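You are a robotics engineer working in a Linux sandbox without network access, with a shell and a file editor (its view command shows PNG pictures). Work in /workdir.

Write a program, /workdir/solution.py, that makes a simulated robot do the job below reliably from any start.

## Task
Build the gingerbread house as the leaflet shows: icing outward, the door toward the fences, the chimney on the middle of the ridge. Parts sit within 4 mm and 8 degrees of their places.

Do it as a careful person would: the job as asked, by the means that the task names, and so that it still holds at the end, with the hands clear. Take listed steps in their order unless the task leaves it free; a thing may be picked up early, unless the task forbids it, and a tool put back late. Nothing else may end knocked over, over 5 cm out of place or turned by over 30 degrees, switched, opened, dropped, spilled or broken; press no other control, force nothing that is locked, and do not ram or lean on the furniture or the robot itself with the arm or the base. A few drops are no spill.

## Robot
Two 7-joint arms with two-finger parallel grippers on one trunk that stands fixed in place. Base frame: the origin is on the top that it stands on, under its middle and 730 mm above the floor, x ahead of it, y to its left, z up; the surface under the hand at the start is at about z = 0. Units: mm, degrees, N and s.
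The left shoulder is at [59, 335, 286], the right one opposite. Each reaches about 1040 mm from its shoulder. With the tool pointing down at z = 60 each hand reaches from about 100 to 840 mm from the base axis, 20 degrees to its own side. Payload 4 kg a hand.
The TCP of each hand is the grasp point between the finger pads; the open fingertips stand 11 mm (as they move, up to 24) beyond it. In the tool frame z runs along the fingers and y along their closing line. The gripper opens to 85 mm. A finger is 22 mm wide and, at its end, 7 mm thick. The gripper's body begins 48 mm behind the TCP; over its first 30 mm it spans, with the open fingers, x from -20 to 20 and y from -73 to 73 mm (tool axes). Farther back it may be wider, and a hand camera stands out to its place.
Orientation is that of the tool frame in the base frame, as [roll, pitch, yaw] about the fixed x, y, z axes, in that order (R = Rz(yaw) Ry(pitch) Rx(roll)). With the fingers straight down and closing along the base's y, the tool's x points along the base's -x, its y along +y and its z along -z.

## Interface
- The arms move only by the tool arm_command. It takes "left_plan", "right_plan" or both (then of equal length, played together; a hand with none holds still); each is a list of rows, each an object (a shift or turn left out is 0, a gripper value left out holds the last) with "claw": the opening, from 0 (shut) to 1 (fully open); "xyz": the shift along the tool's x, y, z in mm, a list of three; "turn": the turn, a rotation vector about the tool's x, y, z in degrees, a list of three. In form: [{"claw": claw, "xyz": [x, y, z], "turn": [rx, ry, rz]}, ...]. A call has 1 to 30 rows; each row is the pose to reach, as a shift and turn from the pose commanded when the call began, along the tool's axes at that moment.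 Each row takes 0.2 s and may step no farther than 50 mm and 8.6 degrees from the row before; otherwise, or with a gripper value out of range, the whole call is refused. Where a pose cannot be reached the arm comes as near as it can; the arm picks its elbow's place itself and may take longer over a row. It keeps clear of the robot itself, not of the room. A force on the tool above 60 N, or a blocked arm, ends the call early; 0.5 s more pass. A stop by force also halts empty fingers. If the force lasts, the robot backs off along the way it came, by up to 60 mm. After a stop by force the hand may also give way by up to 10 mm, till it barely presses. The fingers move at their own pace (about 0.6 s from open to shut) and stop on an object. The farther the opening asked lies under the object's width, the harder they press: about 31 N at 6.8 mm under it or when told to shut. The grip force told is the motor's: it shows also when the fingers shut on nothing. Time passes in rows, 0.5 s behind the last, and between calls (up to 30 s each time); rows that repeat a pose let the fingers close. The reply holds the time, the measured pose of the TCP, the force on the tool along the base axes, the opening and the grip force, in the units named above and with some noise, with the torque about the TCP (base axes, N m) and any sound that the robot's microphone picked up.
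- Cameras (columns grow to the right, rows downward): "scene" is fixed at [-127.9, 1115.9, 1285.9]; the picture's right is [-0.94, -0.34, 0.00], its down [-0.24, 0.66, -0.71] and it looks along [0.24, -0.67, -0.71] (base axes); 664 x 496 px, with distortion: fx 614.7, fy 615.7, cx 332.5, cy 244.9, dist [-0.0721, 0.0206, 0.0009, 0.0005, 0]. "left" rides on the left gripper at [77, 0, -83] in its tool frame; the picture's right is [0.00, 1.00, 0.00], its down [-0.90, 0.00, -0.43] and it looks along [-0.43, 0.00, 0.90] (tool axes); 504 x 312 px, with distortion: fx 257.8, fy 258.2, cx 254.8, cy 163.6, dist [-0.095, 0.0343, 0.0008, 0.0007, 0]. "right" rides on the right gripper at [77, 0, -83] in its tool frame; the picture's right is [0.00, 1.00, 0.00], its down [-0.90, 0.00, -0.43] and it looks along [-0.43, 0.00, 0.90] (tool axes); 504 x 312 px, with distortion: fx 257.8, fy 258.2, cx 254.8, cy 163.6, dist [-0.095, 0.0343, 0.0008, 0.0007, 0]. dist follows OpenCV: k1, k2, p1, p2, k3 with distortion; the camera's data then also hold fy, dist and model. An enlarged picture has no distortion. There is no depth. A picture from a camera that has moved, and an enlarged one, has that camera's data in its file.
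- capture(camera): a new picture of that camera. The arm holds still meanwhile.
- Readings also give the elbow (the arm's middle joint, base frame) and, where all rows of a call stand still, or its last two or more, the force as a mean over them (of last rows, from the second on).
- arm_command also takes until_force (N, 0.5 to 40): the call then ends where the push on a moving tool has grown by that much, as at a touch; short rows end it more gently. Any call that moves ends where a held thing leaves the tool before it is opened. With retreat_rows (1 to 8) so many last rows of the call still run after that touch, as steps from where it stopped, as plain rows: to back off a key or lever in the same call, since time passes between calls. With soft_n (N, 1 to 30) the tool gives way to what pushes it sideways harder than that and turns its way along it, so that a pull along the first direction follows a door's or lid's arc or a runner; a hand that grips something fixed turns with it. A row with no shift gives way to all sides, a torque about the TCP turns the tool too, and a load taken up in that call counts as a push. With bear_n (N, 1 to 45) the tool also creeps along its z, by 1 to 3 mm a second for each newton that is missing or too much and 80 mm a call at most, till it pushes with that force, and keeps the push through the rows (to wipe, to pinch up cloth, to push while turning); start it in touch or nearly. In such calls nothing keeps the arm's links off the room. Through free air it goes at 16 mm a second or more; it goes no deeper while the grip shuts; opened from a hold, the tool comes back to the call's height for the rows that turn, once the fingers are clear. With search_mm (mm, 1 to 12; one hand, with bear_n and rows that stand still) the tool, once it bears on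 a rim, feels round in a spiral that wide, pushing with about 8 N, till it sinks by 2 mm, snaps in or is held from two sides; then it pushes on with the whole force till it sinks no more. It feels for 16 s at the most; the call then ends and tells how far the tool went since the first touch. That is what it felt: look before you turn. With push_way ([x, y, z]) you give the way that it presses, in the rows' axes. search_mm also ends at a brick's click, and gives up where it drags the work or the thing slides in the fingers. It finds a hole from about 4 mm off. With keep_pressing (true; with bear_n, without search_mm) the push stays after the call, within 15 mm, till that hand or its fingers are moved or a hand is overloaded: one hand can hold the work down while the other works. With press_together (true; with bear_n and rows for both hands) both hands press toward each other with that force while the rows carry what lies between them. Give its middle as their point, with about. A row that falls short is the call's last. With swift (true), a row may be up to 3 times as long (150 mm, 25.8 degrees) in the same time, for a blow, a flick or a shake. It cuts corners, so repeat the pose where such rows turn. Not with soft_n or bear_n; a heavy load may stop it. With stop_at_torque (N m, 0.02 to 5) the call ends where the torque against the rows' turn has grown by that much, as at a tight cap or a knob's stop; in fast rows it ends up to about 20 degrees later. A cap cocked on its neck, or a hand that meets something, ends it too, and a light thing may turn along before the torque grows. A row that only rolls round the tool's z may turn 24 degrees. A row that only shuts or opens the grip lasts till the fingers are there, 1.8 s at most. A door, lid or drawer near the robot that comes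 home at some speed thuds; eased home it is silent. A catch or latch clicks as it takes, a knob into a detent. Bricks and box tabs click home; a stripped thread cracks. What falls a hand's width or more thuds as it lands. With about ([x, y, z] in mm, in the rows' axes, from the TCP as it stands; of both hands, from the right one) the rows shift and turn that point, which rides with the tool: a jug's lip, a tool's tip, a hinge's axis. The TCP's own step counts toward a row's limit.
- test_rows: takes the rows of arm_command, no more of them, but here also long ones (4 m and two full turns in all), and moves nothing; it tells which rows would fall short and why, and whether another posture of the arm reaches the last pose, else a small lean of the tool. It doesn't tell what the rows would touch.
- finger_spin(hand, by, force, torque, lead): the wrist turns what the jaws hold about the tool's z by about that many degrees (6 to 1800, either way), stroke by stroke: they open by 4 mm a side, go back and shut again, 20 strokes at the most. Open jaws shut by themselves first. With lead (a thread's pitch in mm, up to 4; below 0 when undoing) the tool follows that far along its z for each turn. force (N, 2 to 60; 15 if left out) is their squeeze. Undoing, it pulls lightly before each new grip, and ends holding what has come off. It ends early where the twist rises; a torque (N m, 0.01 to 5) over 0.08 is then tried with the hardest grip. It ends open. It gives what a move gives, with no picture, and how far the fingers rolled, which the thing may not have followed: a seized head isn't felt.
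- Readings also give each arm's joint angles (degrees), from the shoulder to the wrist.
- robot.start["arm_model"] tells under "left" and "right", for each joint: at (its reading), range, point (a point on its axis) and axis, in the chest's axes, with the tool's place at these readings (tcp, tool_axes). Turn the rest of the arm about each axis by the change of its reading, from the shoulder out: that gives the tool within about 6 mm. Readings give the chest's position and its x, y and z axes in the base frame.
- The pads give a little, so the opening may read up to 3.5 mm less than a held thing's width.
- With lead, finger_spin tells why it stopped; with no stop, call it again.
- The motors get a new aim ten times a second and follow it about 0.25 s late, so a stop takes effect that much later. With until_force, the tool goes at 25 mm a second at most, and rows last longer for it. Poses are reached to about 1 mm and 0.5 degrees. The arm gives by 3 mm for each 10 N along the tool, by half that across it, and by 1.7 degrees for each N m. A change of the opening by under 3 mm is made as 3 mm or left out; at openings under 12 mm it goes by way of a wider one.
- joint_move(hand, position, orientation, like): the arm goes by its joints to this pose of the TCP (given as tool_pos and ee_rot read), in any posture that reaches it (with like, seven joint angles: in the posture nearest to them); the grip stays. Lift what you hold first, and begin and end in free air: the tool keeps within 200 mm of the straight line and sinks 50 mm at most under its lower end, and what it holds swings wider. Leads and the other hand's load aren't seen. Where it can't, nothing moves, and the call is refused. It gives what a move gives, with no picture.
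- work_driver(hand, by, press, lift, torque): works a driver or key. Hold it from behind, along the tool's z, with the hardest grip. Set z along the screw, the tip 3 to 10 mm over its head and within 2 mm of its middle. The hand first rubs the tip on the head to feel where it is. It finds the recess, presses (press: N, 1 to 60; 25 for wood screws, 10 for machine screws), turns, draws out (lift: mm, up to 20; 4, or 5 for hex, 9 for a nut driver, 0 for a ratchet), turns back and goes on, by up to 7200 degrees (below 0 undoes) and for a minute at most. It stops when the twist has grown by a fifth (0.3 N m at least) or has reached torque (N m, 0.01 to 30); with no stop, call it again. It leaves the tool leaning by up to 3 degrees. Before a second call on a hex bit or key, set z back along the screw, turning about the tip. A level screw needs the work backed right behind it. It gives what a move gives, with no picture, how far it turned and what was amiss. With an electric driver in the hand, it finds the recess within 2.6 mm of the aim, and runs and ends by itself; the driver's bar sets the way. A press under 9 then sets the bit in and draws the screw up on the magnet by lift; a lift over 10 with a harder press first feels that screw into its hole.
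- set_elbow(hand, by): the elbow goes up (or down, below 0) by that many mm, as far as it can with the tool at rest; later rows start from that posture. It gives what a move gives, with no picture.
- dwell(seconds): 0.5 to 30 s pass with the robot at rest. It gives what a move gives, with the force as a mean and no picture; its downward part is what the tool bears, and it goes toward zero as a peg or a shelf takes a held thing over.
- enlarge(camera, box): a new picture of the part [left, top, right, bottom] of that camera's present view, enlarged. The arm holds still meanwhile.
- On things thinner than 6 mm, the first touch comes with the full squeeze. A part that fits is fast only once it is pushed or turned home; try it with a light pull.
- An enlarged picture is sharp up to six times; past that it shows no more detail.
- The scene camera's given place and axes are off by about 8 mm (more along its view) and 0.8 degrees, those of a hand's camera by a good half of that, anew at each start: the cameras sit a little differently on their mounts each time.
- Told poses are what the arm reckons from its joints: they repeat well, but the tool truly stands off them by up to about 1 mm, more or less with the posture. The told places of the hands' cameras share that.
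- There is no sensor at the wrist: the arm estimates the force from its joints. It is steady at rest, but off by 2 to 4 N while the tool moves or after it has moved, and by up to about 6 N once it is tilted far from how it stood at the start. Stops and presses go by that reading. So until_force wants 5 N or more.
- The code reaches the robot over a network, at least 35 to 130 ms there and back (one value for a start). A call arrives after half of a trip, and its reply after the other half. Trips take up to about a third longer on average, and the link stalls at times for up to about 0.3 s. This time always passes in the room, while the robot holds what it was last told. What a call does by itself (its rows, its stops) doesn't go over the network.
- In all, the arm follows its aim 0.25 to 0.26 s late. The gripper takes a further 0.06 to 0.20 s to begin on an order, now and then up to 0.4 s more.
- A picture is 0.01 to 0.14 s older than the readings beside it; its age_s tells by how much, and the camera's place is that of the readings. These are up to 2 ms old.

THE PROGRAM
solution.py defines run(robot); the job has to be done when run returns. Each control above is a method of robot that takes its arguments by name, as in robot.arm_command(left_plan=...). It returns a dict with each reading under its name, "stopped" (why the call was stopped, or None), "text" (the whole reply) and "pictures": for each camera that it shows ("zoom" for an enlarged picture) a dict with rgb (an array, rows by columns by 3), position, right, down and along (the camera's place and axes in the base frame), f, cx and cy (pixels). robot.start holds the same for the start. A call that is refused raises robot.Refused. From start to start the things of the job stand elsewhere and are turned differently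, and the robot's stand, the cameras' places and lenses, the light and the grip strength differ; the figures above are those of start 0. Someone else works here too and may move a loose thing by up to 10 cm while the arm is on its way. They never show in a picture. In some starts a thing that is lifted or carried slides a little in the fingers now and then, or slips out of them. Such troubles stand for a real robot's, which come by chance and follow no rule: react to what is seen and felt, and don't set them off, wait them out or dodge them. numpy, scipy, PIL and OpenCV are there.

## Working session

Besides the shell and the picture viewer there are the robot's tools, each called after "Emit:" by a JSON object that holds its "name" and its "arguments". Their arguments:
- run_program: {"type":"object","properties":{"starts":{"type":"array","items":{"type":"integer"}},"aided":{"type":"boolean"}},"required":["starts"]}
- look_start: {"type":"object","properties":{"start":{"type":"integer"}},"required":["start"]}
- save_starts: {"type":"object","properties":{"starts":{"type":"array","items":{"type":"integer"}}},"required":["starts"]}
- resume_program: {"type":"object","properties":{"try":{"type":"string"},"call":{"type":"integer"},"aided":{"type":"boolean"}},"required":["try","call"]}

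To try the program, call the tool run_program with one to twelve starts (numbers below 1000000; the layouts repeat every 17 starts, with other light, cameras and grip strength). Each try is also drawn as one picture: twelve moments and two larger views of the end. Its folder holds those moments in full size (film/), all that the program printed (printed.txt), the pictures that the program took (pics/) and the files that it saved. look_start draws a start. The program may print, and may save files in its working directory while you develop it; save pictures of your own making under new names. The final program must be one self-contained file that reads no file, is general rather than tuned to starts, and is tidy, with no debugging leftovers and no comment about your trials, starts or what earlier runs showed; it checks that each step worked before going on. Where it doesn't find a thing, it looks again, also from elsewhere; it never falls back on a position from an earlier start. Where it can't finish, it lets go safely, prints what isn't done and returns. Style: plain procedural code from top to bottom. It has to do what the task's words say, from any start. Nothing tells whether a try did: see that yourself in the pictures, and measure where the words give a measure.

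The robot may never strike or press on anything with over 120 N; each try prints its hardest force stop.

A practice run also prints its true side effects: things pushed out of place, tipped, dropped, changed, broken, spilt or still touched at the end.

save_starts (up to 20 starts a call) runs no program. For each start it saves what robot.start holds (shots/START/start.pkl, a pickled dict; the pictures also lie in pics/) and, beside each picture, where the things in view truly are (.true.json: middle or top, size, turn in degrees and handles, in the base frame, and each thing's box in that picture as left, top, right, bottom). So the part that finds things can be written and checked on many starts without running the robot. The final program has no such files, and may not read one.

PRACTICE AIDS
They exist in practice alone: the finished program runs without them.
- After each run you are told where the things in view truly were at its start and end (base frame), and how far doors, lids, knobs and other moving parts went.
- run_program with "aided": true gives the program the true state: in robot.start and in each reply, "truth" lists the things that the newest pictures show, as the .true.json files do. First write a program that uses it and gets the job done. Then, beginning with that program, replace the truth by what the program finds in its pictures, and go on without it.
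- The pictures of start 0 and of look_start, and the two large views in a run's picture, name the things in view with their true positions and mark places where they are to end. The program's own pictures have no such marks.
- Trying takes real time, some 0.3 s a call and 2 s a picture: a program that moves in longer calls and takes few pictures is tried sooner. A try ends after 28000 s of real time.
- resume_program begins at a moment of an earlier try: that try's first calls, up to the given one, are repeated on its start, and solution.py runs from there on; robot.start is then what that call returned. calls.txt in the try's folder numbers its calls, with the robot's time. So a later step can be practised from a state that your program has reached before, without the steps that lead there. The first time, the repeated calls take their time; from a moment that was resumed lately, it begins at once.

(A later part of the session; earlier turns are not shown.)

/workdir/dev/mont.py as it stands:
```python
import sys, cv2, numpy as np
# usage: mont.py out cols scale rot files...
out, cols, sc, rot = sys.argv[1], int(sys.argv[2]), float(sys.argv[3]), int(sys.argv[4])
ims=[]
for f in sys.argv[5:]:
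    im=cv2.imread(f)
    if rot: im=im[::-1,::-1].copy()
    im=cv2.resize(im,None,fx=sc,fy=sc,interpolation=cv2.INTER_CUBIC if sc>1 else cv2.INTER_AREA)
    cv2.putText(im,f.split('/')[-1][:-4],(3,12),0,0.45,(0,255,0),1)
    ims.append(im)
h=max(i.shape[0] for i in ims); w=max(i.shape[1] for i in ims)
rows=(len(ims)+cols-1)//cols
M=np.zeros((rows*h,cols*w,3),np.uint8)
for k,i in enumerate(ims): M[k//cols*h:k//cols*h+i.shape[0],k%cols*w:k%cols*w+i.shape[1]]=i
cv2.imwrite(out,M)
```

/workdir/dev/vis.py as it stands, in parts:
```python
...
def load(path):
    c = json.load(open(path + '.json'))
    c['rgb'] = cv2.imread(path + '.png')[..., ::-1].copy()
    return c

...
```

```bash
cd /workdir && cat dev/mo.py dev/e4.py dev/e5.py
```

```text
import numpy as np, cv2, pickle
from scipy.spatial.transform import Rotation as Rot

S = {}
SH = {'left': np.array([59., 335, 286]), 'right': np.array([59., -335, 286])}

def keep(r):
    S['r'] = r
    return r

def rz(a): return Rot.from_euler('z', a, degrees=True).as_matrix()
def ry(a): return Rot.from_euler('y', a, degrees=True).as_matrix()
def rx(a): return Rot.from_euler('x', a, degrees=True).as_matrix()
def unit(v): return v / np.linalg.norm(v)

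def pose(hand):
    r = S['r']
    return np.array(r[hand + '_tool_pos'], float), Rot.from_euler('xyz', r[hand + '_ee_rot'], degrees=True).as_matrix()

def down(yaw=0.0, tilt=0.0):
    return rz(yaw) @ ry(-tilt) @ np.diag([-1., 1, -1])

def twist(hand, p, R):
    w = p - 310 * R[:, 2] - SH[hand]
    d = np.clip(np.linalg.norm(w), 120, 734)
    u = unit(w); up = unit(np.array([0, 0, 1.]) - u * u[2])
    al = (421 ** 2 - 314 ** 2 + d * d) / 2 / d
    f = u * (d - al) - up * np.sqrt(max(421 ** 2 - al ** 2, 0))
    ax = unit(np.cross(f, R[:, 2]))
    return np.degrees(np.arctan2(np.cross(ax, R[:, 1]) @ R[:, 2], ax @ R[:, 1])) % 360

def path(hand, p0, R0, p, R, step=40., turn=7.5):
    w = Rot.from_matrix(R0.T @ R)
    q = w.as_quat()
    tw = (np.degrees(2 * np.arctan2(q[2], q[3])) + 180) % 360 - 180
    sw = (w * Rot.from_euler('z', -tw, degrees=True)).as_rotvec(degrees=True)
    at = lambda s, tw: (p0 + (p - p0) * s, R0 @ Rot.from_rotvec(sw * s, degrees=True).as_matrix() @ rz(tw * s))
    a = np.unwrap([twist(hand, *at(s, tw)) for s in np.linspace(0, 1, 20)], period=360)
    if abs(tw) > 20: tw -= 360 * np.floor(a[-1] / 360)
    n = max(1, int(np.ceil(max(np.linalg.norm(p - p0) / step, np.hypot(np.linalg.norm(sw), tw) / turn))))
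    return [at((i + 1) / n, tw) for i in range(n)]

def play(robot, hand, poses, claw=None, **kw):
    while poses:
        p0, R0 = pose(hand)
        rows = []
        for p, R in poses[:30]:
            w = Rot.from_matrix(R0.T @ R).as_rotvec(degrees=True)
            if np.linalg.norm(w) > 160: break
            rows.append(dict(xyz=list(R0.T @ (p - p0)), turn=list(w)))
            if claw is not None: rows[-1]['claw'] = claw
        poses = poses[len(rows):]
        r = keep(robot.arm_command(**{hand + '_plan': rows}, **kw))
        if r['stopped']:
            print('   stopped', r['stopped'])
            return r
    return r

def go(robot, hand, p, R, claw=None, step=40., settle=0, **kw):
    p = np.array(p, float)
    return play(robot, hand, path(hand, *pose(hand), p, R, step) + [(p, R)] * settle, claw, **kw)

def err(hand, p, R):
    p0, R0 = pose(hand)
    return np.r_[p0 - p, Rot.from_matrix(R0 @ R.T).as_rotvec(degrees=True)].round(2)

def fine(robot, hand, p, R):
    for i in range(4):
        e = err(hand, p, R)
        print('   err', e)
        if abs(e[:3]).max() < .2 and abs(e[3:]).max() < .12: break
        go(robot, hand, p, R, settle=2)

def claw(robot, hand, c):
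    r = keep(robot.arm_command(**{hand + '_plan': [dict(claw=c)] * 4}))
    return r

def state(tag, hand):
    r = S['r']
    print(tag, 't', r['t'], r[hand + '_tool_pos'], r[hand + '_ee_rot'], 'F', r[hand + '_ft_force'], 'T', r[hand + '_torque'], 'open', r[hand + '_opening'], r[hand + '_grasp_force'], 'q', r[hand + '_joint angles'])

def truth(r, name, near=None):
    c = [t for t in r.get('truth', []) if t['name'].endswith(name)]
    if near is not None: c.sort(key=lambda t: np.linalg.norm(np.array(t['centre'])[:2] - near[:2]))
    return c[0] if c else None
LOG = {}
def tr(robot, hand, name, near, tag, pic=False):
    r = robot.capture(camera=hand) if pic else S['r']
    t = truth(r, name, np.array(near))
    if t is None: print('  ', tag, 'not seen'); return None
    p, R = pose(hand)
    print('  ', tag, 't', S['r']['t'], t['centre'], t['yaw'], t['tilt'], t['foot_top_z'], 'inhand', (R.T @ (np.array(t['centre']) - p)).round(1), 'open', S['r'][hand + '_opening'])
    for t2 in r['truth']:
        k = t2['name'], round(t2['centre'][1] / 2000 + .5)
    return t

def extra(r):
    x = [l for l in r['text'].split('\n') if not l.startswith(('left_', 'right_', 'chest', 't:', 'left joints', 'right joints', 'stopped'))]
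    if x: print('   TEXT', x)

_keep = keep
def keep(r):
    extra(r)
    return _keep(r)

def park(robot, hand):
    s = 1 if hand == 'left' else -1
    go(robot, hand, [380, 380 * s, 280], down(90 * s))

def slot_part(robot, hand, name, src, h, yaw0, dst, yaw1, lift=160, op=.35, tilt=0):
    print('==', name, hand)
    t = truth(S['all'], name, np.array(src))
    p = np.array([t['centre'][0] + (1.5 if name == 'door gable' else 0), t['centre'][1], 12 + h]); R = down(yaw0, tilt)
    go(robot, hand, [p[0], p[1], 230], R, claw=op)
    tr(robot, hand, name, p, 'above', True)
    go(robot, hand, p, R, settle=2)
    claw(robot, hand, 0); tr(robot, hand, name, p, 'grip')
    go(robot, hand, p + [0, 0, 24], R, step=8); tr(robot, hand, name, p, 'out')
    go(robot, hand, [p[0], p[1], h + lift], R); tr(robot, hand, name, p, 'up')
    R = down(yaw1, tilt)
    go(robot, hand, [dst[0], dst[1], h + lift], R); tr(robot, hand, name, dst, 'across')
    q = np.array([dst[0], dst[1], 34 + h + 5])
    go(robot, hand, q, R, step=30, settle=2)
    for k in range(4):
        t = tr(robot, hand, name, q, 'over', k == 0)
        if t is None: break
        d = np.array([dst[0] - t['centre'][0] - (1.5 if name == 'door gable' else 0), dst[1] - t['centre'][1], 0])
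        if abs(d).max() > 15: break
        q2 = pose(hand)[0] + d; q2[2] = q[2]
        if abs(d).max() > .6: go(robot, hand, q2, R, settle=1)
        r = go(robot, hand, q2 - [0, 0, 24], R, step=3, until_force=6); tr(robot, hand, name, q, 'down')
        if pose(hand)[0][2] < q[2] - 12: break
        go(robot, hand, q, R, settle=1)
    claw(robot, hand, op if op < .9 else 1)
    go(robot, hand, [q[0], q[1], 260], R)
    tr(robot, hand, name, q, 'END')

def roof(robot, hand, src, B, side):
    print('== roof', hand)
    t = truth(S['all'], 'roof', np.array(src))
    s = 1 if hand == 'left' else -1
    go(robot, hand, [t['centre'][0] + 30, t['centre'][1], 220], down(60 * s), claw=.55)
    t = tr(robot, hand, 'roof', src, 'above', True)
    if t is None: return
    yaw = (t['yaw'] - 60 * s + 45) % 90 - 45 + 60 * s
    k = round((yaw - t['yaw']) / 90) % 2
    p = np.array(t['centre'], float) + [0, 0, 19]; R = down(yaw)
    go(robot, hand, p + [0, 0, 90], R, settle=1); robot.capture(camera=hand)
    go(robot, hand, p, R, settle=2, step=20)
    claw(robot, hand, 0); tr(robot, hand, 'roof', p, 'grip')
    go(robot, hand, [p[0], p[1], 240], R); tr(robot, hand, 'roof', p, 'up')
    n = np.array([0, .643 * side, .766])
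    q = B + [35, 34.6 * side, 85] + n * 31.5
    R = rx(-40 * side) @ down(90 * s if k == 0 else 0)
    go(robot, hand, q + n * 40 + [0, 0, 60], R); tr(robot, hand, 'roof', q, 'across')
    go(robot, hand, q + n * 8, R, settle=1); tr(robot, hand, 'roof', q, 'over', True)
    go(robot, hand, q - n * 6, R, step=2, until_force=5); tr(robot, hand, 'roof', q, 'down'); print('   err', err(hand, q, R))
    claw(robot, hand, .5)
    go(robot, hand, q + n * 80, R); tr(robot, hand, 'roof', q, 'END', True)

def chimney(robot, hand, B):
    print('== chimney')
    t = truth(S['all'], 'chimney')
    go(robot, hand, [max(t['centre'][0], 300), t['centre'][1], 220], down(120), claw=.7)
    t = tr(robot, hand, 'chimney', t['centre'], 'above', True)
    if t is None or t['tilt'] > 10: return
    yaw = (t['yaw'] - 120 + 45) % 90 - 45 + 120
    k = round((yaw - t['yaw']) / 90) % 2
    p = np.array(t['centre'], float) + [0, 0, 25]; R = down(yaw)
    go(robot, hand, p + [0, 0, 90], R, settle=1); robot.capture(camera=hand)
    go(robot, hand, p, R, settle=2, step=20)
    claw(robot, hand, 0); tr(robot, hand, 'chimney', p, 'grip')
    go(robot, hand, [p[0], p[1], 250], R); tr(robot, hand, 'chimney', p, 'up')
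    R = down(90 if k == 0 else 0)
    q = B + [35, 0, 185]
    go(robot, hand, q + [0, 0, 30], R, settle=1); tr(robot, hand, 'chimney', q, 'over', True)
    go(robot, hand, q - [0, 0, 30], R, step=3, until_force=5); tr(robot, hand, 'chimney', q, 'down')
    claw(robot, hand, .7)
    go(robot, hand, q + [0, 0, 80], R); tr(robot, hand, 'chimney', q, 'END', True)

def run(robot):
    keep(robot.start)
    S['all'] = robot.start
    B = np.array(truth(robot.start, 'base')['centre']) + [0, 0, 11]
    if not truth(robot.start, 'lamp'): robot.start['truth'].append(dict(name='lamp', centre=list(B + [-65, -355, 16])))
    park(robot, 'right')
    slot_part(robot, 'left', 'door gable', [472, 240], 126, 90, B + [-15, 0, 0], 90, 110)
    park(robot, 'left')
    slot_part(robot, 'right', 'window gable', [472, -300], 126, -270, B + [85, 0, 0], -90)
    park(robot, 'right')
    slot_part(robot, 'left', 'wall', [412, 230], 76, 90, B + [35, 56.5, 0], 0)
    park(robot, 'left')
    slot_part(robot, 'right', 'wall', [412, -290], 76, -90, B + [35, -56.5, 0], 0)
    roof(robot, 'right', [220, 250], B, -1)
    park(robot, 'right')
    roof(robot, 'left', [220, -250], B, 1)
    chimney(robot, 'left', B)
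    slot_part(robot, 'left', 'fir', [357, 290], 82, 270, B + [-50, 98, 0], 270, 110)
    park(robot, 'left')
    slot_part(robot, 'right', 'fir', [357, -290], 82, -270, B + [-50, -98, 0], -270, 110)
    slot_part(robot, 'right', 'fence', [357, -240], 36, -180, B + [-87, -55, 0], 0, 190, 1)
    park(robot, 'right')
    slot_part(robot, 'left', 'fence', [357, 180], 36, 0, B + [-87, 55, 0], 0, 190, 1)
    park(robot, 'left')
def tr(name, near, tag, hand='left'):
    t = truth(S['r'], name, np.array(near)); r = S['r']
    print(tag, t and (t['centre'], t['yaw'], t['tilt']), r[hand + '_tool_pos'], 'F', r[hand + '_ft_force'], 'o', r[hand + '_opening'], r[hand + '_grasp_force'], file=S['f'], flush=True)

def run(robot):
    S['f'] = open('log.txt', 'w')
    keep(robot.start)
    B = np.array(truth(robot.start, 'base')['centre']) + [0, 0, 11]
    go(robot, 'right', [400, -330, 280], down(-90))
    hand, name, h = 'left', 'door gable', 126
    p = np.array([472, 240, 12 + h]); R = down(90)
    go(robot, hand, [p[0], p[1], 230], R, claw=.2); robot.capture(camera=hand)
    go(robot, hand, p, R, settle=2)
    for w in (10, 7, 4, 1):
        claw(robot, hand, w / 85); tr(name, p, 'grip %d' % w)
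    go(robot, hand, p + [0, 0, 40], R, step=8)
    q = B + [-15, 0, h + 5]
    go(robot, hand, q, R, settle=2)
    go(robot, hand, q - [0, 0, 24], R, step=3, until_force=6); tr(name, q, 'down')
    # stiffness of slot: move sideways
    q = pose(hand)[0] + [0, 0, 1]
    go(robot, hand, q, R, settle=1)
    for dy in (1, 2, 3, 4, 0, -1, -2, -3, -4, 0):
        go(robot, hand, q + [0, dy, 0], R, settle=1); tr(name, q, 'dy %d' % dy)
    for dx in (1, 2, 3, 4, 6, 0, -2, -4, -6, 0):
        go(robot, hand, q + [dx, 0, 0], R, settle=1); tr(name, q, 'dx %d' % dx)
    for w in (4, 7, 10, 13, 20, 30):
        claw(robot, hand, w / 85); tr(name, q, 'open %d' % w)
    for dx in (14, 16, 18, 21, 25, 30, 0, -14, -16, -18, -21, -25, -30, 0):
        go(robot, hand, q + [dx, 0, 0], R, step=3, settle=1); tr(name, q, 'push %d' % dx)
    keep(robot.dwell(seconds=5)); tr(name, q, 'dwell')
    go(robot, hand, q + [0, 0, 100], R); tr(name, q, 'up')
    # grip force on the fence, lengthwise, and on the chimney
    R = down(180); p = np.array([357, 180, 48])
    go(robot, hand, [357, 180, 230], R, claw=1); robot.capture(camera=hand)
    go(robot, hand, p, R, settle=1)
    for w in (76, 72, 69, 66, 63):
        claw(robot, hand, w / 85); tr('fence', p, 'fence %d' % w)
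    claw(robot, hand, 1)
    go(robot, hand, [357, 180, 230], R)
    t = truth(robot.start, 'chimney'); p = np.array(t['centre']) + [0, 0, 25]; R = down(t['yaw'] % 180 + 90)
    go(robot, hand, p + [0, 0, 170], R, claw=.6); robot.capture(camera=hand)
    go(robot, hand, p, R, settle=1)
    for w in (39, 36, 33, 30):
        claw(robot, hand, w / 85); tr('chimney', p, 'chimney %d' % w)
    claw(robot, hand, .6)
    go(robot, hand, p + [0, 0, 170], R)
    hand = 'right'; p = np.array([267, -385, 12 + 67.5 + 12]); R = down(-90)
    go(robot, hand, [300, -385, 230], R, claw=.45); robot.capture(camera=hand)
    go(robot, hand, p + [0, 0, 60], R, settle=1); robot.capture(camera=hand)
    go(robot, hand, p, R, settle=1)
    for w in (22, 19, 16, 13):
        claw(robot, hand, w / 85); tr('lamp', p, 'lamp %d' % w, hand)
    robot.capture(camera=hand)
    go(robot, hand, p + [0, 0, 60], R, step=10); tr('lamp', p, 'lamp up', hand)
    robot.capture(camera=hand)
    go(robot, hand, p + [100, 0, 150], R); tr('lamp', p, 'lamp up', hand)
    q = B + [-53, 40, 84]
    go(robot, hand, q + [0, 0, 130], down(-20, 0), settle=1); tr('lamp', q, 'lamp across', hand)
    go(robot, hand, q, down(-20, 0), settle=1); tr('lamp', q, 'lamp over', hand)
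    robot.capture(camera=hand)
    go(robot, hand, q - [0, 0, 24], down(-20), step=3, until_force=6); tr('lamp', q, 'down', hand)
    claw(robot, hand, .3); tr('lamp', q, 'open', hand)
    go(robot, hand, q + [0, 0, 130], down(-20, 0), settle=1); tr('lamp', q, 'up', hand)
```

View /workdir/runs/005_start0/film.png

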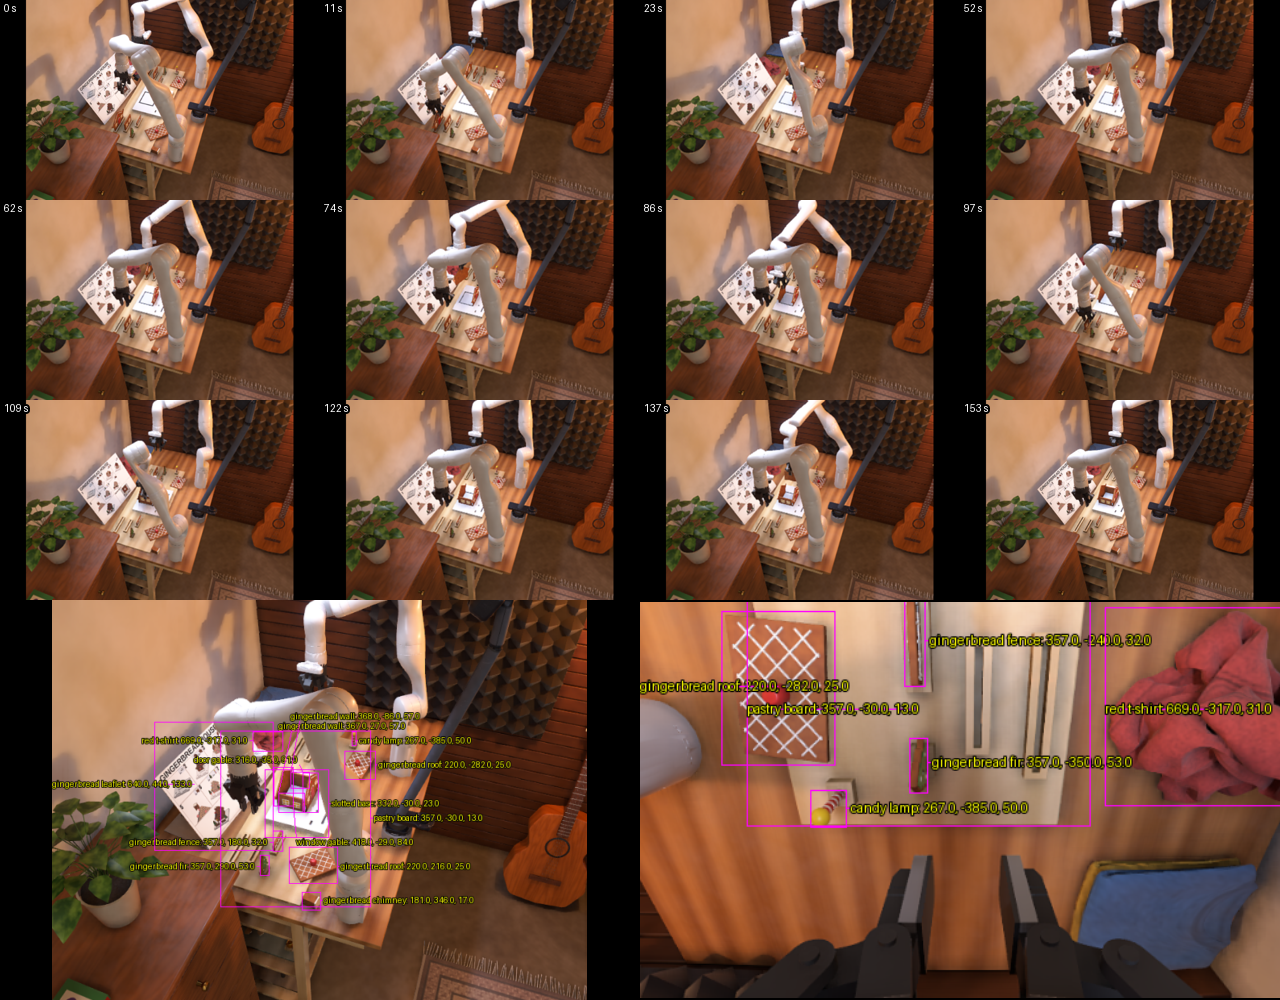

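```bash
cd /workdir && python3 dev/mont.py /tmp/m.png 3 1 0 runs/008_start0/pics/{006_left,016_left,018_left,026_left,027_zoom,037_zoom,071_left,073_left,076_left}.png; python3 -c "
import cv2; print(cv2.imread('/workdir/runs/008_start0/pics/027_zoom.png').shape)"; cat runs/008_start0/pics/027_zoom.json | head -c 900; echo; cat runs/008_start0/pics/026_left.json | head -c 900
```

```text
(313, 504, 3)
{"position": [385.3, 317.6, 221.2], "right": [-0.1455, -0.9894, 0.0053], "down": [-0.5343, 0.0831, 0.8412], "along": [-0.8327, 0.1195, -0.5407], "f": 1173.6, "cx": 253.6, "cy": 410.0, "age_s": 0.05}
{"position": [385.3, 317.6, 221.2], "right": [-0.1453, -0.9894, 0.0052], "down": [-0.5343, 0.0829, 0.8412], "along": [-0.8328, 0.1194, -0.5407], "f": 257.8, "cx": 254.8, "cy": 163.6, "fy": 258.2, "dist": [-0.095, 0.0343, 0.0008, 0.0007, 0], "model": "radial", "age_s": 0.023}
```

View /tmp/m.png

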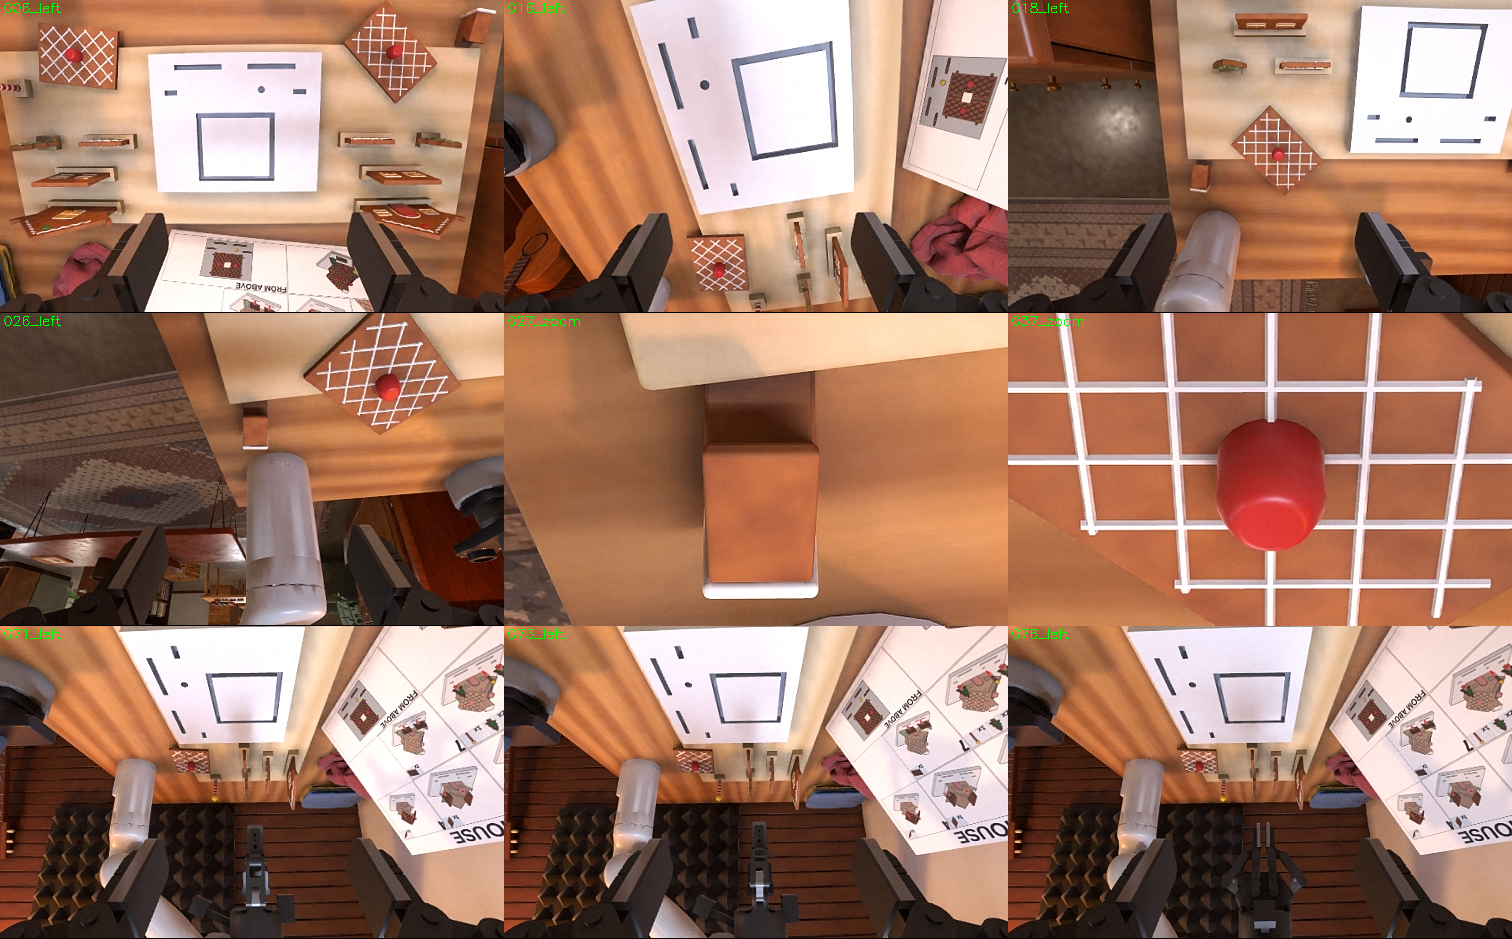

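```bash
cd /workdir && cut -c1-150 runs/011_start11/log.txt; cat runs/007_start3/log.txt | grep -E "grip|fence|chimney|lamp" | cut -c1-170
```

```text
jm   [ 0.4   0.38 -0.17  0.1   0.08 -0.12]
jm   [-0.1  0.5 -0.2  0.2  0.2  0.2]
mean [-0.08  0.25  0.34  0.1   0.11  0.2 ] sd [0.32 0.19 0.1  0.   0.03 0.  ]
mean [-0.    0.34  0.16  0.11  0.13  0.2 ] sd [0.23 0.18 0.16 0.03 0.04 0.  ]
jm   [-0.22  0.01 -0.5   0.2   0.1  -0.2 ]
mean [-0.01 -0.01  0.16  0.1  -0.   -0.21] sd [0.1  0.15 0.3  0.   0.   0.03]
mean [-0.03 -0.11  0.19  0.1  -0.   -0.22] sd [0.21 0.33 0.19 0.   0.   0.04]
jm   [ 0.03  0.41  0.5   0.1  -0.1   0.  ]
mean [-0.2  -0.15  0.39  0.1  -0.1   0.  ] sd [0.24 0.13 0.22 0.   0.   0.  ]
mean [ 0.08 -0.1   0.16  0.1  -0.1   0.  ] sd [0.27 0.44 0.2  0.   0.   0.  ]
jm   [-0.8 -0.1 -0.3 -0.1  0.1  0.1]
mean [-0.15 -0.2   0.35 -0.2  -0.05  0.1 ] sd [0.28 0.14 0.17 0.   0.05 0.  ]
mean [ 0.1  -0.3   0.09 -0.2  -0.03  0.1 ] sd [0.14 0.1  0.23 0.   0.04 0.  ]
hold [-0.1 -0.3  0.2 -0.2 -0.   0.1]
hold [-0.1 -0.3  0.2 -0.2 -0.   0.1]
hold [-0.1 -0.2  0.2 -0.2 -0.   0.1]
tiny [-0.1 -0.3  0.2 -0.2 -0.   0.1] [48.2, 16.6, -1.5, 117.8, 0.4, 45.7, 40.2]
tiny [-0.1 -0.1  0.2 -0.2 -0.   0.1] [48.2, 16.6, -1.5, 117.8, 0.4, 45.7, 40.2]
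tiny [-0.1  0.1  0.2 -0.2 -0.   0.1] [48.2, 16.6, -1.5, 117.8, 0.4, 45.7, 40.2]
tiny [-0.1  0.4  0.2 -0.2 -0.   0.1] [48.2, 16.6, -1.5, 117.8, 0.4, 45.7, 40.2]
tiny [-0.1  0.5  0.2 -0.2 -0.   0.1] [48.2, 16.6, -1.5, 117.8, 0.4, 45.7, 40.2]
tiny [-0.3 -0.2  0.3 -0.2 -0.   0.1] [48.0, 16.6, -1.4, 117.8, 0.4, 45.8, 40.4]
tiny [-0.3  0.   0.2 -0.2 -0.   0.1] [48.0, 16.6, -1.4, 117.8, 0.4, 45.8, 40.4]
tiny [-0.3  0.2  0.3 -0.2 -0.   0.1] [48.0, 16.6, -1.4, 117.8, 0.4, 45.8, 40.4]
tiny [-0.3  0.4  0.2 -0.2 -0.   0.1] [48.0, 16.6, -1.4, 117.8, 0.4, 45.8, 40.4]
tiny [ 0.1  0.   0.3 -0.2 -0.   0.1] [48.0, 16.7, -1.4, 117.6, 0.4, 45.8, 40.4]
tiny [ 0.2  0.3  0.1 -0.2 -0.   0.1] [48.0, 16.7, -1.5, 117.6, 0.4, 45.8, 40.4]
tiny [ 0.1  0.5  0.2 -0.2 -0.   0.1] [48.0, 16.7, -1.5, 117.6, 0.4, 45.8, 40.4]
back [ 0.2  0.   0.  -0.2 -0.   0.1]
back [ 0.  -0.1  0.  -0.2 -0.   0.1]
back [-0.2  0.3  0.2 -0.2 -0.   0.1]
back [ 0.4  0.  -0.6 -0.2 -0.   0.1]
back [ 0.   0.2  0.  -0.2 -0.   0.1]
back [ 0.   0.1  0.2 -0.2 -0.   0.1]
grip 10 ([470.0, 240.0, 76.0], -90.0, 0) [472.3, 240.6, 138.4] F [-0.4, -1.1, -1.5] o 9.6 0.0
grip 7 ([471.0, 240.0, 76.0], -90.0, 0) [472.3, 240.6, 138.4] F [-0.4, -1.1, -1.6] o 7.2 0.1
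grip 4 ([471.0, 240.0, 76.0], -90.0, 0) [472.2, 240.6, 138.3] F [-0.7, -1.0, -1.3] o 5.6 27.2
grip 1 ([471.0, 240.0, 76.0], -90.0, 0) [472.2, 240.6, 138.3] F [-0.4, -1.1, -1.6] o 5.2 26.4
fence 76 ([357.0, 180.0, 32.0], -90.0, 0) [356.4, 181.1, 47.8] F [-0.2, -1.0, -1.2] o 76.0 0.1
fence 72 ([357.0, 180.0, 32.0], -90.0, 0) [356.4, 181.1, 47.8] F [-0.1, -1.2, -1.0] o 72.4 0.1
fence 69 ([357.0, 181.0, 32.0], -90.0, 0) [356.4, 180.8, 47.9] F [0.1, -0.6, -0.5] o 69.6 0.7
fence 66 ([357.0, 181.0, 32.0], -90.0, 0) [356.5, 180.7, 48.3] F [0.2, -0.8, 0.8] o 67.6 5.4
fence 63 ([357.0, 181.0, 32.0], -90.0, 0) [356.6, 180.7, 48.7] F [-0.1, -0.3, 1.8] o 66.4 10.7
chimney 39 ([357.0, 361.0, 36.0], 62.0, 0) [357.2, 360.1, 60.7] F [-0.3, -1.2, 0.7] o 39.2 0.0
chimney 36 ([357.0, 361.0, 36.0], 62.0, 0) [357.2, 360.1, 60.7] F [-0.6, -0.9, 0.7] o 36.4 0.0
chimney 33 ([357.0, 361.0, 36.0], 62.0, 0) [357.3, 360.1, 60.9] F [-0.5, -1.3, 0.7] o 33.2 0.8
chimney 30 ([357.0, 361.0, 36.0], 62.0, 0) [357.3, 360.1, 61.1] F [-0.4, -0.9, 1.6] o 32.4 7.7
lamp 22 ([267.0, -385.0, 50.0], -90.0, 0) [267.0, -385.8, 90.9] F [0.5, 0.9, -0.1] o 22.4 0.1
lamp 19 ([267.0, -385.0, 50.0], -90.0, 0) [267.1, -385.8, 90.9] F [0.5, 0.9, -0.1] o 19.2 0.1
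lamp 16 ([267.0, -385.0, 50.0], -90.0, 0) [267.1, -385.8, 90.9] F [0.5, 0.9, -0.2] o 16.4 0.7
lamp 13 ([267.0, -385.0, 50.0], -90.0, 0) [267.1, -385.8, 90.9] F [0.4, 0.9, -0.1] o 16.4 10.5
lamp up ([267.0, -384.0, 111.0], -90.0, 0) [267.2, -384.5, 152.1] F [0.7, -0.6, -0.5] o 16.4 10.5
lamp up ([367.0, -384.0, 200.0], -90.0, 1) [367.5, -385.0, 240.9] F [0.3, -0.3, -1.6] o 16.4 10.4
lamp across ([279.0, 11.0, 207.0], -20.0, 0) [278.9, 10.7, 247.4] F [0.5, -1.3, -0.3] o 16.4 10.3
lamp over ([279.0, 9.0, 77.0], -20.0, 0) [279.3, 9.2, 118.2] F [-0.6, 0.2, -0.4] o 16.4 10.7
```

```bash
cd /workdir && python3 -c "
import pickle
s=pickle.load(open('shots/0/start.pkl','rb'))
for j in s['arm_model']['left']['joints'] if 'joints' in s['arm_model']['left'] else s['arm_model']['left']: print(j)
print([k for k in s])
"; df -h /workdir /tmp | tail -2; free -g | head -2; grep -h "" runs/006_start7/printed.txt | grep -n -i -B3 -A3 "left the" | cut -c1-200 | head -40
```

```text
at
range
point
axis
slides
tcp
tool_axes
['stopped', 'text', 't', 'left_tool_pos', 'left_ee_rot', 'left_ft_force', 'left_torque', 'left_opening', 'left_grasp_force', 'left_joint angles', 'left_elbow', 'right_tool_pos', 'right_ee_rot', 'right_ft_force', 'right_torque', 'right_opening', 'right_grasp_force', 'right_joint angles', 'right_elbow', 'chest position', 'chest axes', 'pictures', 'arm_model']
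/dev/vda        252G  1.7G   80G   3% /
/dev/vda        252G  1.7G   80G   3% /
               total        used        free      shared  buff/cache   available
Mem:               3           0           3           0           0           3
24-   out t 62.3 [412.0, 230.0, 72.0] -90.0 0 [36.0, 109.0] inhand [ 0.  -0.1 39.4] open 5.2
25-   up t 63.7 [412.0, 231.0, 198.0] -90.0 0 [161.0, 235.0] inhand [-0.  -0.5 39.3] open 5.2
26-   TEXT ['heard: thud']
27:   stopped stopped in row 8 (left hand): the held thing left the tool; the commanded pose is now the measured one
28-   across t 65.5 [396.0, 96.0, 39.0] 153.0 66 [11.0, 68.0] inhand [  9.8 -24.8 196.1] open 0.0
29-   over t 67.7 [403.0, 108.0, 34.0] 149.0 72 [11.0, 57.0] inhand [-36.4  82.   81.7] open 0.0
30-   END t 71.0 [403.0, 108.0, 34.0] 149.0 72 [11.0, 57.0] inhand [-36.3  82.3 226.7] open 30.0
```

```bash
cd /workdir && python3 -c "
import pickle
s=pickle.load(open('shots/0/start.pkl','rb'))
print(s['arm_model']['left']['range'], s['arm_model']['right']['range'])
"; tail -12 runs/006_start7/printed.txt | cut -c1-250; grep -h "inhand" runs/006_start{4,7}/printed.txt | cut -c1-130 | awk 'NR%1==0' | grep -E "grip|up|across" | head -40
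```

```text
[[-175.0, 175.0], [-126.0, 126.0], [-175.0, 175.0], [2.0, 145.0], [-175.0, 175.0], [-117.0, 117.0], [-175.0, 175.0]] [[-175.0, 175.0], [-126.0, 126.0], [-175.0, 175.0], [2.0, 145.0], [-175.0, 175.0], [-117.0, 117.0], [-175.0, 175.0]]
   TEXT ['hardest press of base, trunk or arm so far: 297 N', 'stops so far: 10, the hardest at 78 N']
   across t 262.9 [244.0, 25.0, 208.0] -90.0 0 [188.0, 228.0] inhand [-0.3  0.3 17.6] open 61.6
   TEXT ['hardest press of base, trunk or arm so far: 297 N', 'stops so far: 10, the hardest at 78 N']
   over t 265.0 [246.0, 26.0, 58.0] -90.0 0 [38.0, 78.0] inhand [-0.1  0.1 17.5] open 61.6
   TEXT ['hardest press of base, trunk or arm so far: 297 N', 'stops so far: 10, the hardest at 78 N']
   TEXT ['hardest press of base, trunk or arm so far: 297 N', 'stops so far: 10, the hardest at 78 N']
   stopped stopped in row 8 (left hand): the force on the tool changed by as much as was asked; the commanded pose now lies on the row's line, as far along as the tool got
   down t 268.1 [245.0, 25.0, 40.0] -90.0 0 [20.0, 60.0] inhand [-0.2 -0.1 18.1] open 61.6
   TEXT ['hardest press of base, trunk or arm so far: 297 N', 'stops so far: 10, the hardest at 78 N']
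   TEXT ['hardest press of base, trunk or arm so far: 297 N', 'stops so far: 10, the hardest at 78 N']
   END t 271.7 [245.0, 25.0, 40.0] -90.0 0 [20.0, 60.0] inhand [  0.7   0.4 219.5] open 85.3
   TEXT ['hardest press of base, trunk or arm so far: 297 N', 'stops so far: 10, the hardest at 78 N']
   grip t 9.3 [471.0, 240.0, 76.0] -90.0 0 [12.0, 140.0] inhand [-0.5  1.6 61.7] open 5.6
   up t 11.6 [469.0, 240.0, 174.0] -90.0 1 [110.0, 238.0] inhand [-0.5  1.5 61.7] open 5.6
   across t 13.9 [315.0, -30.0, 173.0] -90.0 0 [109.0, 237.0] inhand [-0.3  2.  61.8] open 5.6
   grip t 34.5 [473.0, -300.0, 76.0] -90.0 0 [12.0, 140.0] inhand [ 0.5 -0.4 62. ] open 5.2
   up t 37.2 [471.0, -300.0, 225.0] -90.0 0 [160.0, 289.0] inhand [ 0.3 -0.5 61.6] open 5.2
   across t 43.3 [418.0, -31.0, 224.0] 90.0 0 [160.0, 288.0] inhand [-0.2  0.5 62.4] open 5.2
   grip t 59.4 [412.0, 229.0, 49.0] -90.0 0 [12.0, 85.0] inhand [ 0.3  0.3 38.9] open 4.4
   up t 62.1 [412.0, 231.0, 197.0] -90.0 0 [160.0, 233.0] inhand [-0.2 -0.1 38.9] open 4.4
   across t 65.2 [367.0, 25.0, 197.0] -180.0 0 [160.0, 234.0] inhand [-0.  -0.4 39.6] open 4.4
   grip t 82.0 [412.0, -290.0, 49.0] -90.0 0 [12.0, 85.0] inhand [ 0.1  0.  39.8] open 5.6
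   up t 84.4 [413.0, -289.0, 196.0] -90.0 0 [159.0, 233.0] inhand [-0.2  0.8 40.4] open 5.6
   across t 87.6 [367.0, -88.0, 196.0] 0.0 0 [159.0, 232.0] inhand [-0.5 -0.8 39.9] open 5.6
   grip t 105.3 [202.0, 234.0, 24.0] -69.0 0 [11.0, 38.0] inhand [ 1.2  1.1 18.9] open 17.2
   up t 106.9 [201.0, 234.0, 221.0] -69.0 0 [209.0, 234.0] inhand [ 0.6  0.3 18.9] open 16.4
   across t 109.5 [367.0, -98.0, 220.0] -94.0 40 [179.0, 261.0] inhand [ 0.6  1.2 18.6] open 16.4
   grip t 126.0 [250.0, -274.0, 25.0] 45.0 0 [12.0, 37.0] inhand [ 0.6 -0.  19.4] open 16.8
   up t 127.5 [249.0, -274.0, 220.0] 45.0 0 [207.0, 233.0] inhand [ 0.6  0.3 20.2] open 16.0
   across t 130.1 [367.0, 34.0, 214.0] 86.0 39 [173.0, 255.0] inhand [-0.1 -0.  25.5] open 15.6
   grip t 144.3 [262.0, 356.0, 36.0] 165.0 0 [12.0, 59.0] inhand [ 0.1  1.3 58.9] open 0.0
   up t 146.2 [262.0, 356.0, 36.0] 165.0 0 [12.0, 59.0] inhand [  0.4  -0.5 214.5] open 0.0
   grip t 169.3 [356.0, 290.0, 53.0] -90.0 0 [12.0, 94.0] inhand [-1.  -0.3 40.6] open 5.2
   up t 171.7 [357.0, 289.0, 151.0] -90.0 0 [110.0, 192.0] inhand [-1.1  0.3 40.9] open 5.2
   across t 173.6 [281.0, 67.0, 151.0] -90.0 0 [110.0, 192.0] inhand [-0.6 -0.2 40.4] open 5.2
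   grip t 197.2 [357.0, -350.0, 53.0] -90.0 0 [12.0, 94.0] inhand [-0.7 -0.8 40.6] open 4.8
   up t 199.5 [357.0, -349.0, 152.0] -90.0 0 [111.0, 193.0] inhand [-0.9 -0.6 40.7] open 4.8
   across t 202.1 [283.0, -128.0, 151.0] -90.0 1 [110.0, 192.0] inhand [-0.6 -0.8 40.5] open 4.8
   grip t 217.8 [357.0, -241.0, 32.0] -90.0 0 [12.0, 52.0] inhand [-1.2  0.7 19. ] open 61.2
   up t 220.3 [357.0, -240.0, 207.0] -90.0 0 [187.0, 227.0] inhand [-0.3  0.2 19.1] open 60.8
   across t 226.2 [247.0, -85.0, 207.0] 90.0 0 [187.0, 227.0] inhand [-2.   0.4 19.4] open 60.8
   grip t 244.6 [357.0, 180.0, 32.0] -90.0 0 [12.0, 52.0] inhand [ 0.5  0.1 18.2] open 62.8
   up t 247.1 [357.0, 179.0, 208.0] -90.0 0 [188.0, 228.0] inhand [ 0.5 -0.5 18.5] open 62.8
   across t 248.7 [245.0, 25.0, 208.0] -90.0 0 [187.0, 228.0] inhand [ 0.1  0.1 17.6] open 62.8
   grip t 9.3 [470.0, 240.0, 76.0] -90.0 0 [12.0, 140.0] inhand [-0.8  1.4 61.4] open 4.3
   up t 11.7 [470.0, 240.0, 175.0] -90.0 0 [110.0, 240.0] inhand [-0.2  1.  61.2] open 4.1
   across t 14.0 [314.0, -29.0, 175.0] -90.0 0 [111.0, 239.0] inhand [-0.8  1.4 61. ] open 4.1
   grip t 35.0 [472.0, -300.0, 76.0] -90.0 0 [12.0, 140.0] inhand [ 0.7  0.1 62.2] open 4.8
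   up t 37.5 [471.0, -300.0, 225.0] -89.0 0 [161.0, 289.0] inhand [ 0.3 -0.  62.1] open 4.8
   across t 43.5 [417.0, -29.0, 224.0] 90.0 0 [159.0, 288.0] inhand [ 0.9 -0.  61.6] open 4.8
   grip t 60.2 [412.0, 230.0, 49.0] -90.0 0 [12.0, 85.0] inhand [ 0.4  0.6 38.9] open 5.2
   up t 63.7 [412.0, 231.0, 198.0] -90.0 0 [161.0, 235.0] inhand [-0.  -0.5 39.3] open 5.2
```

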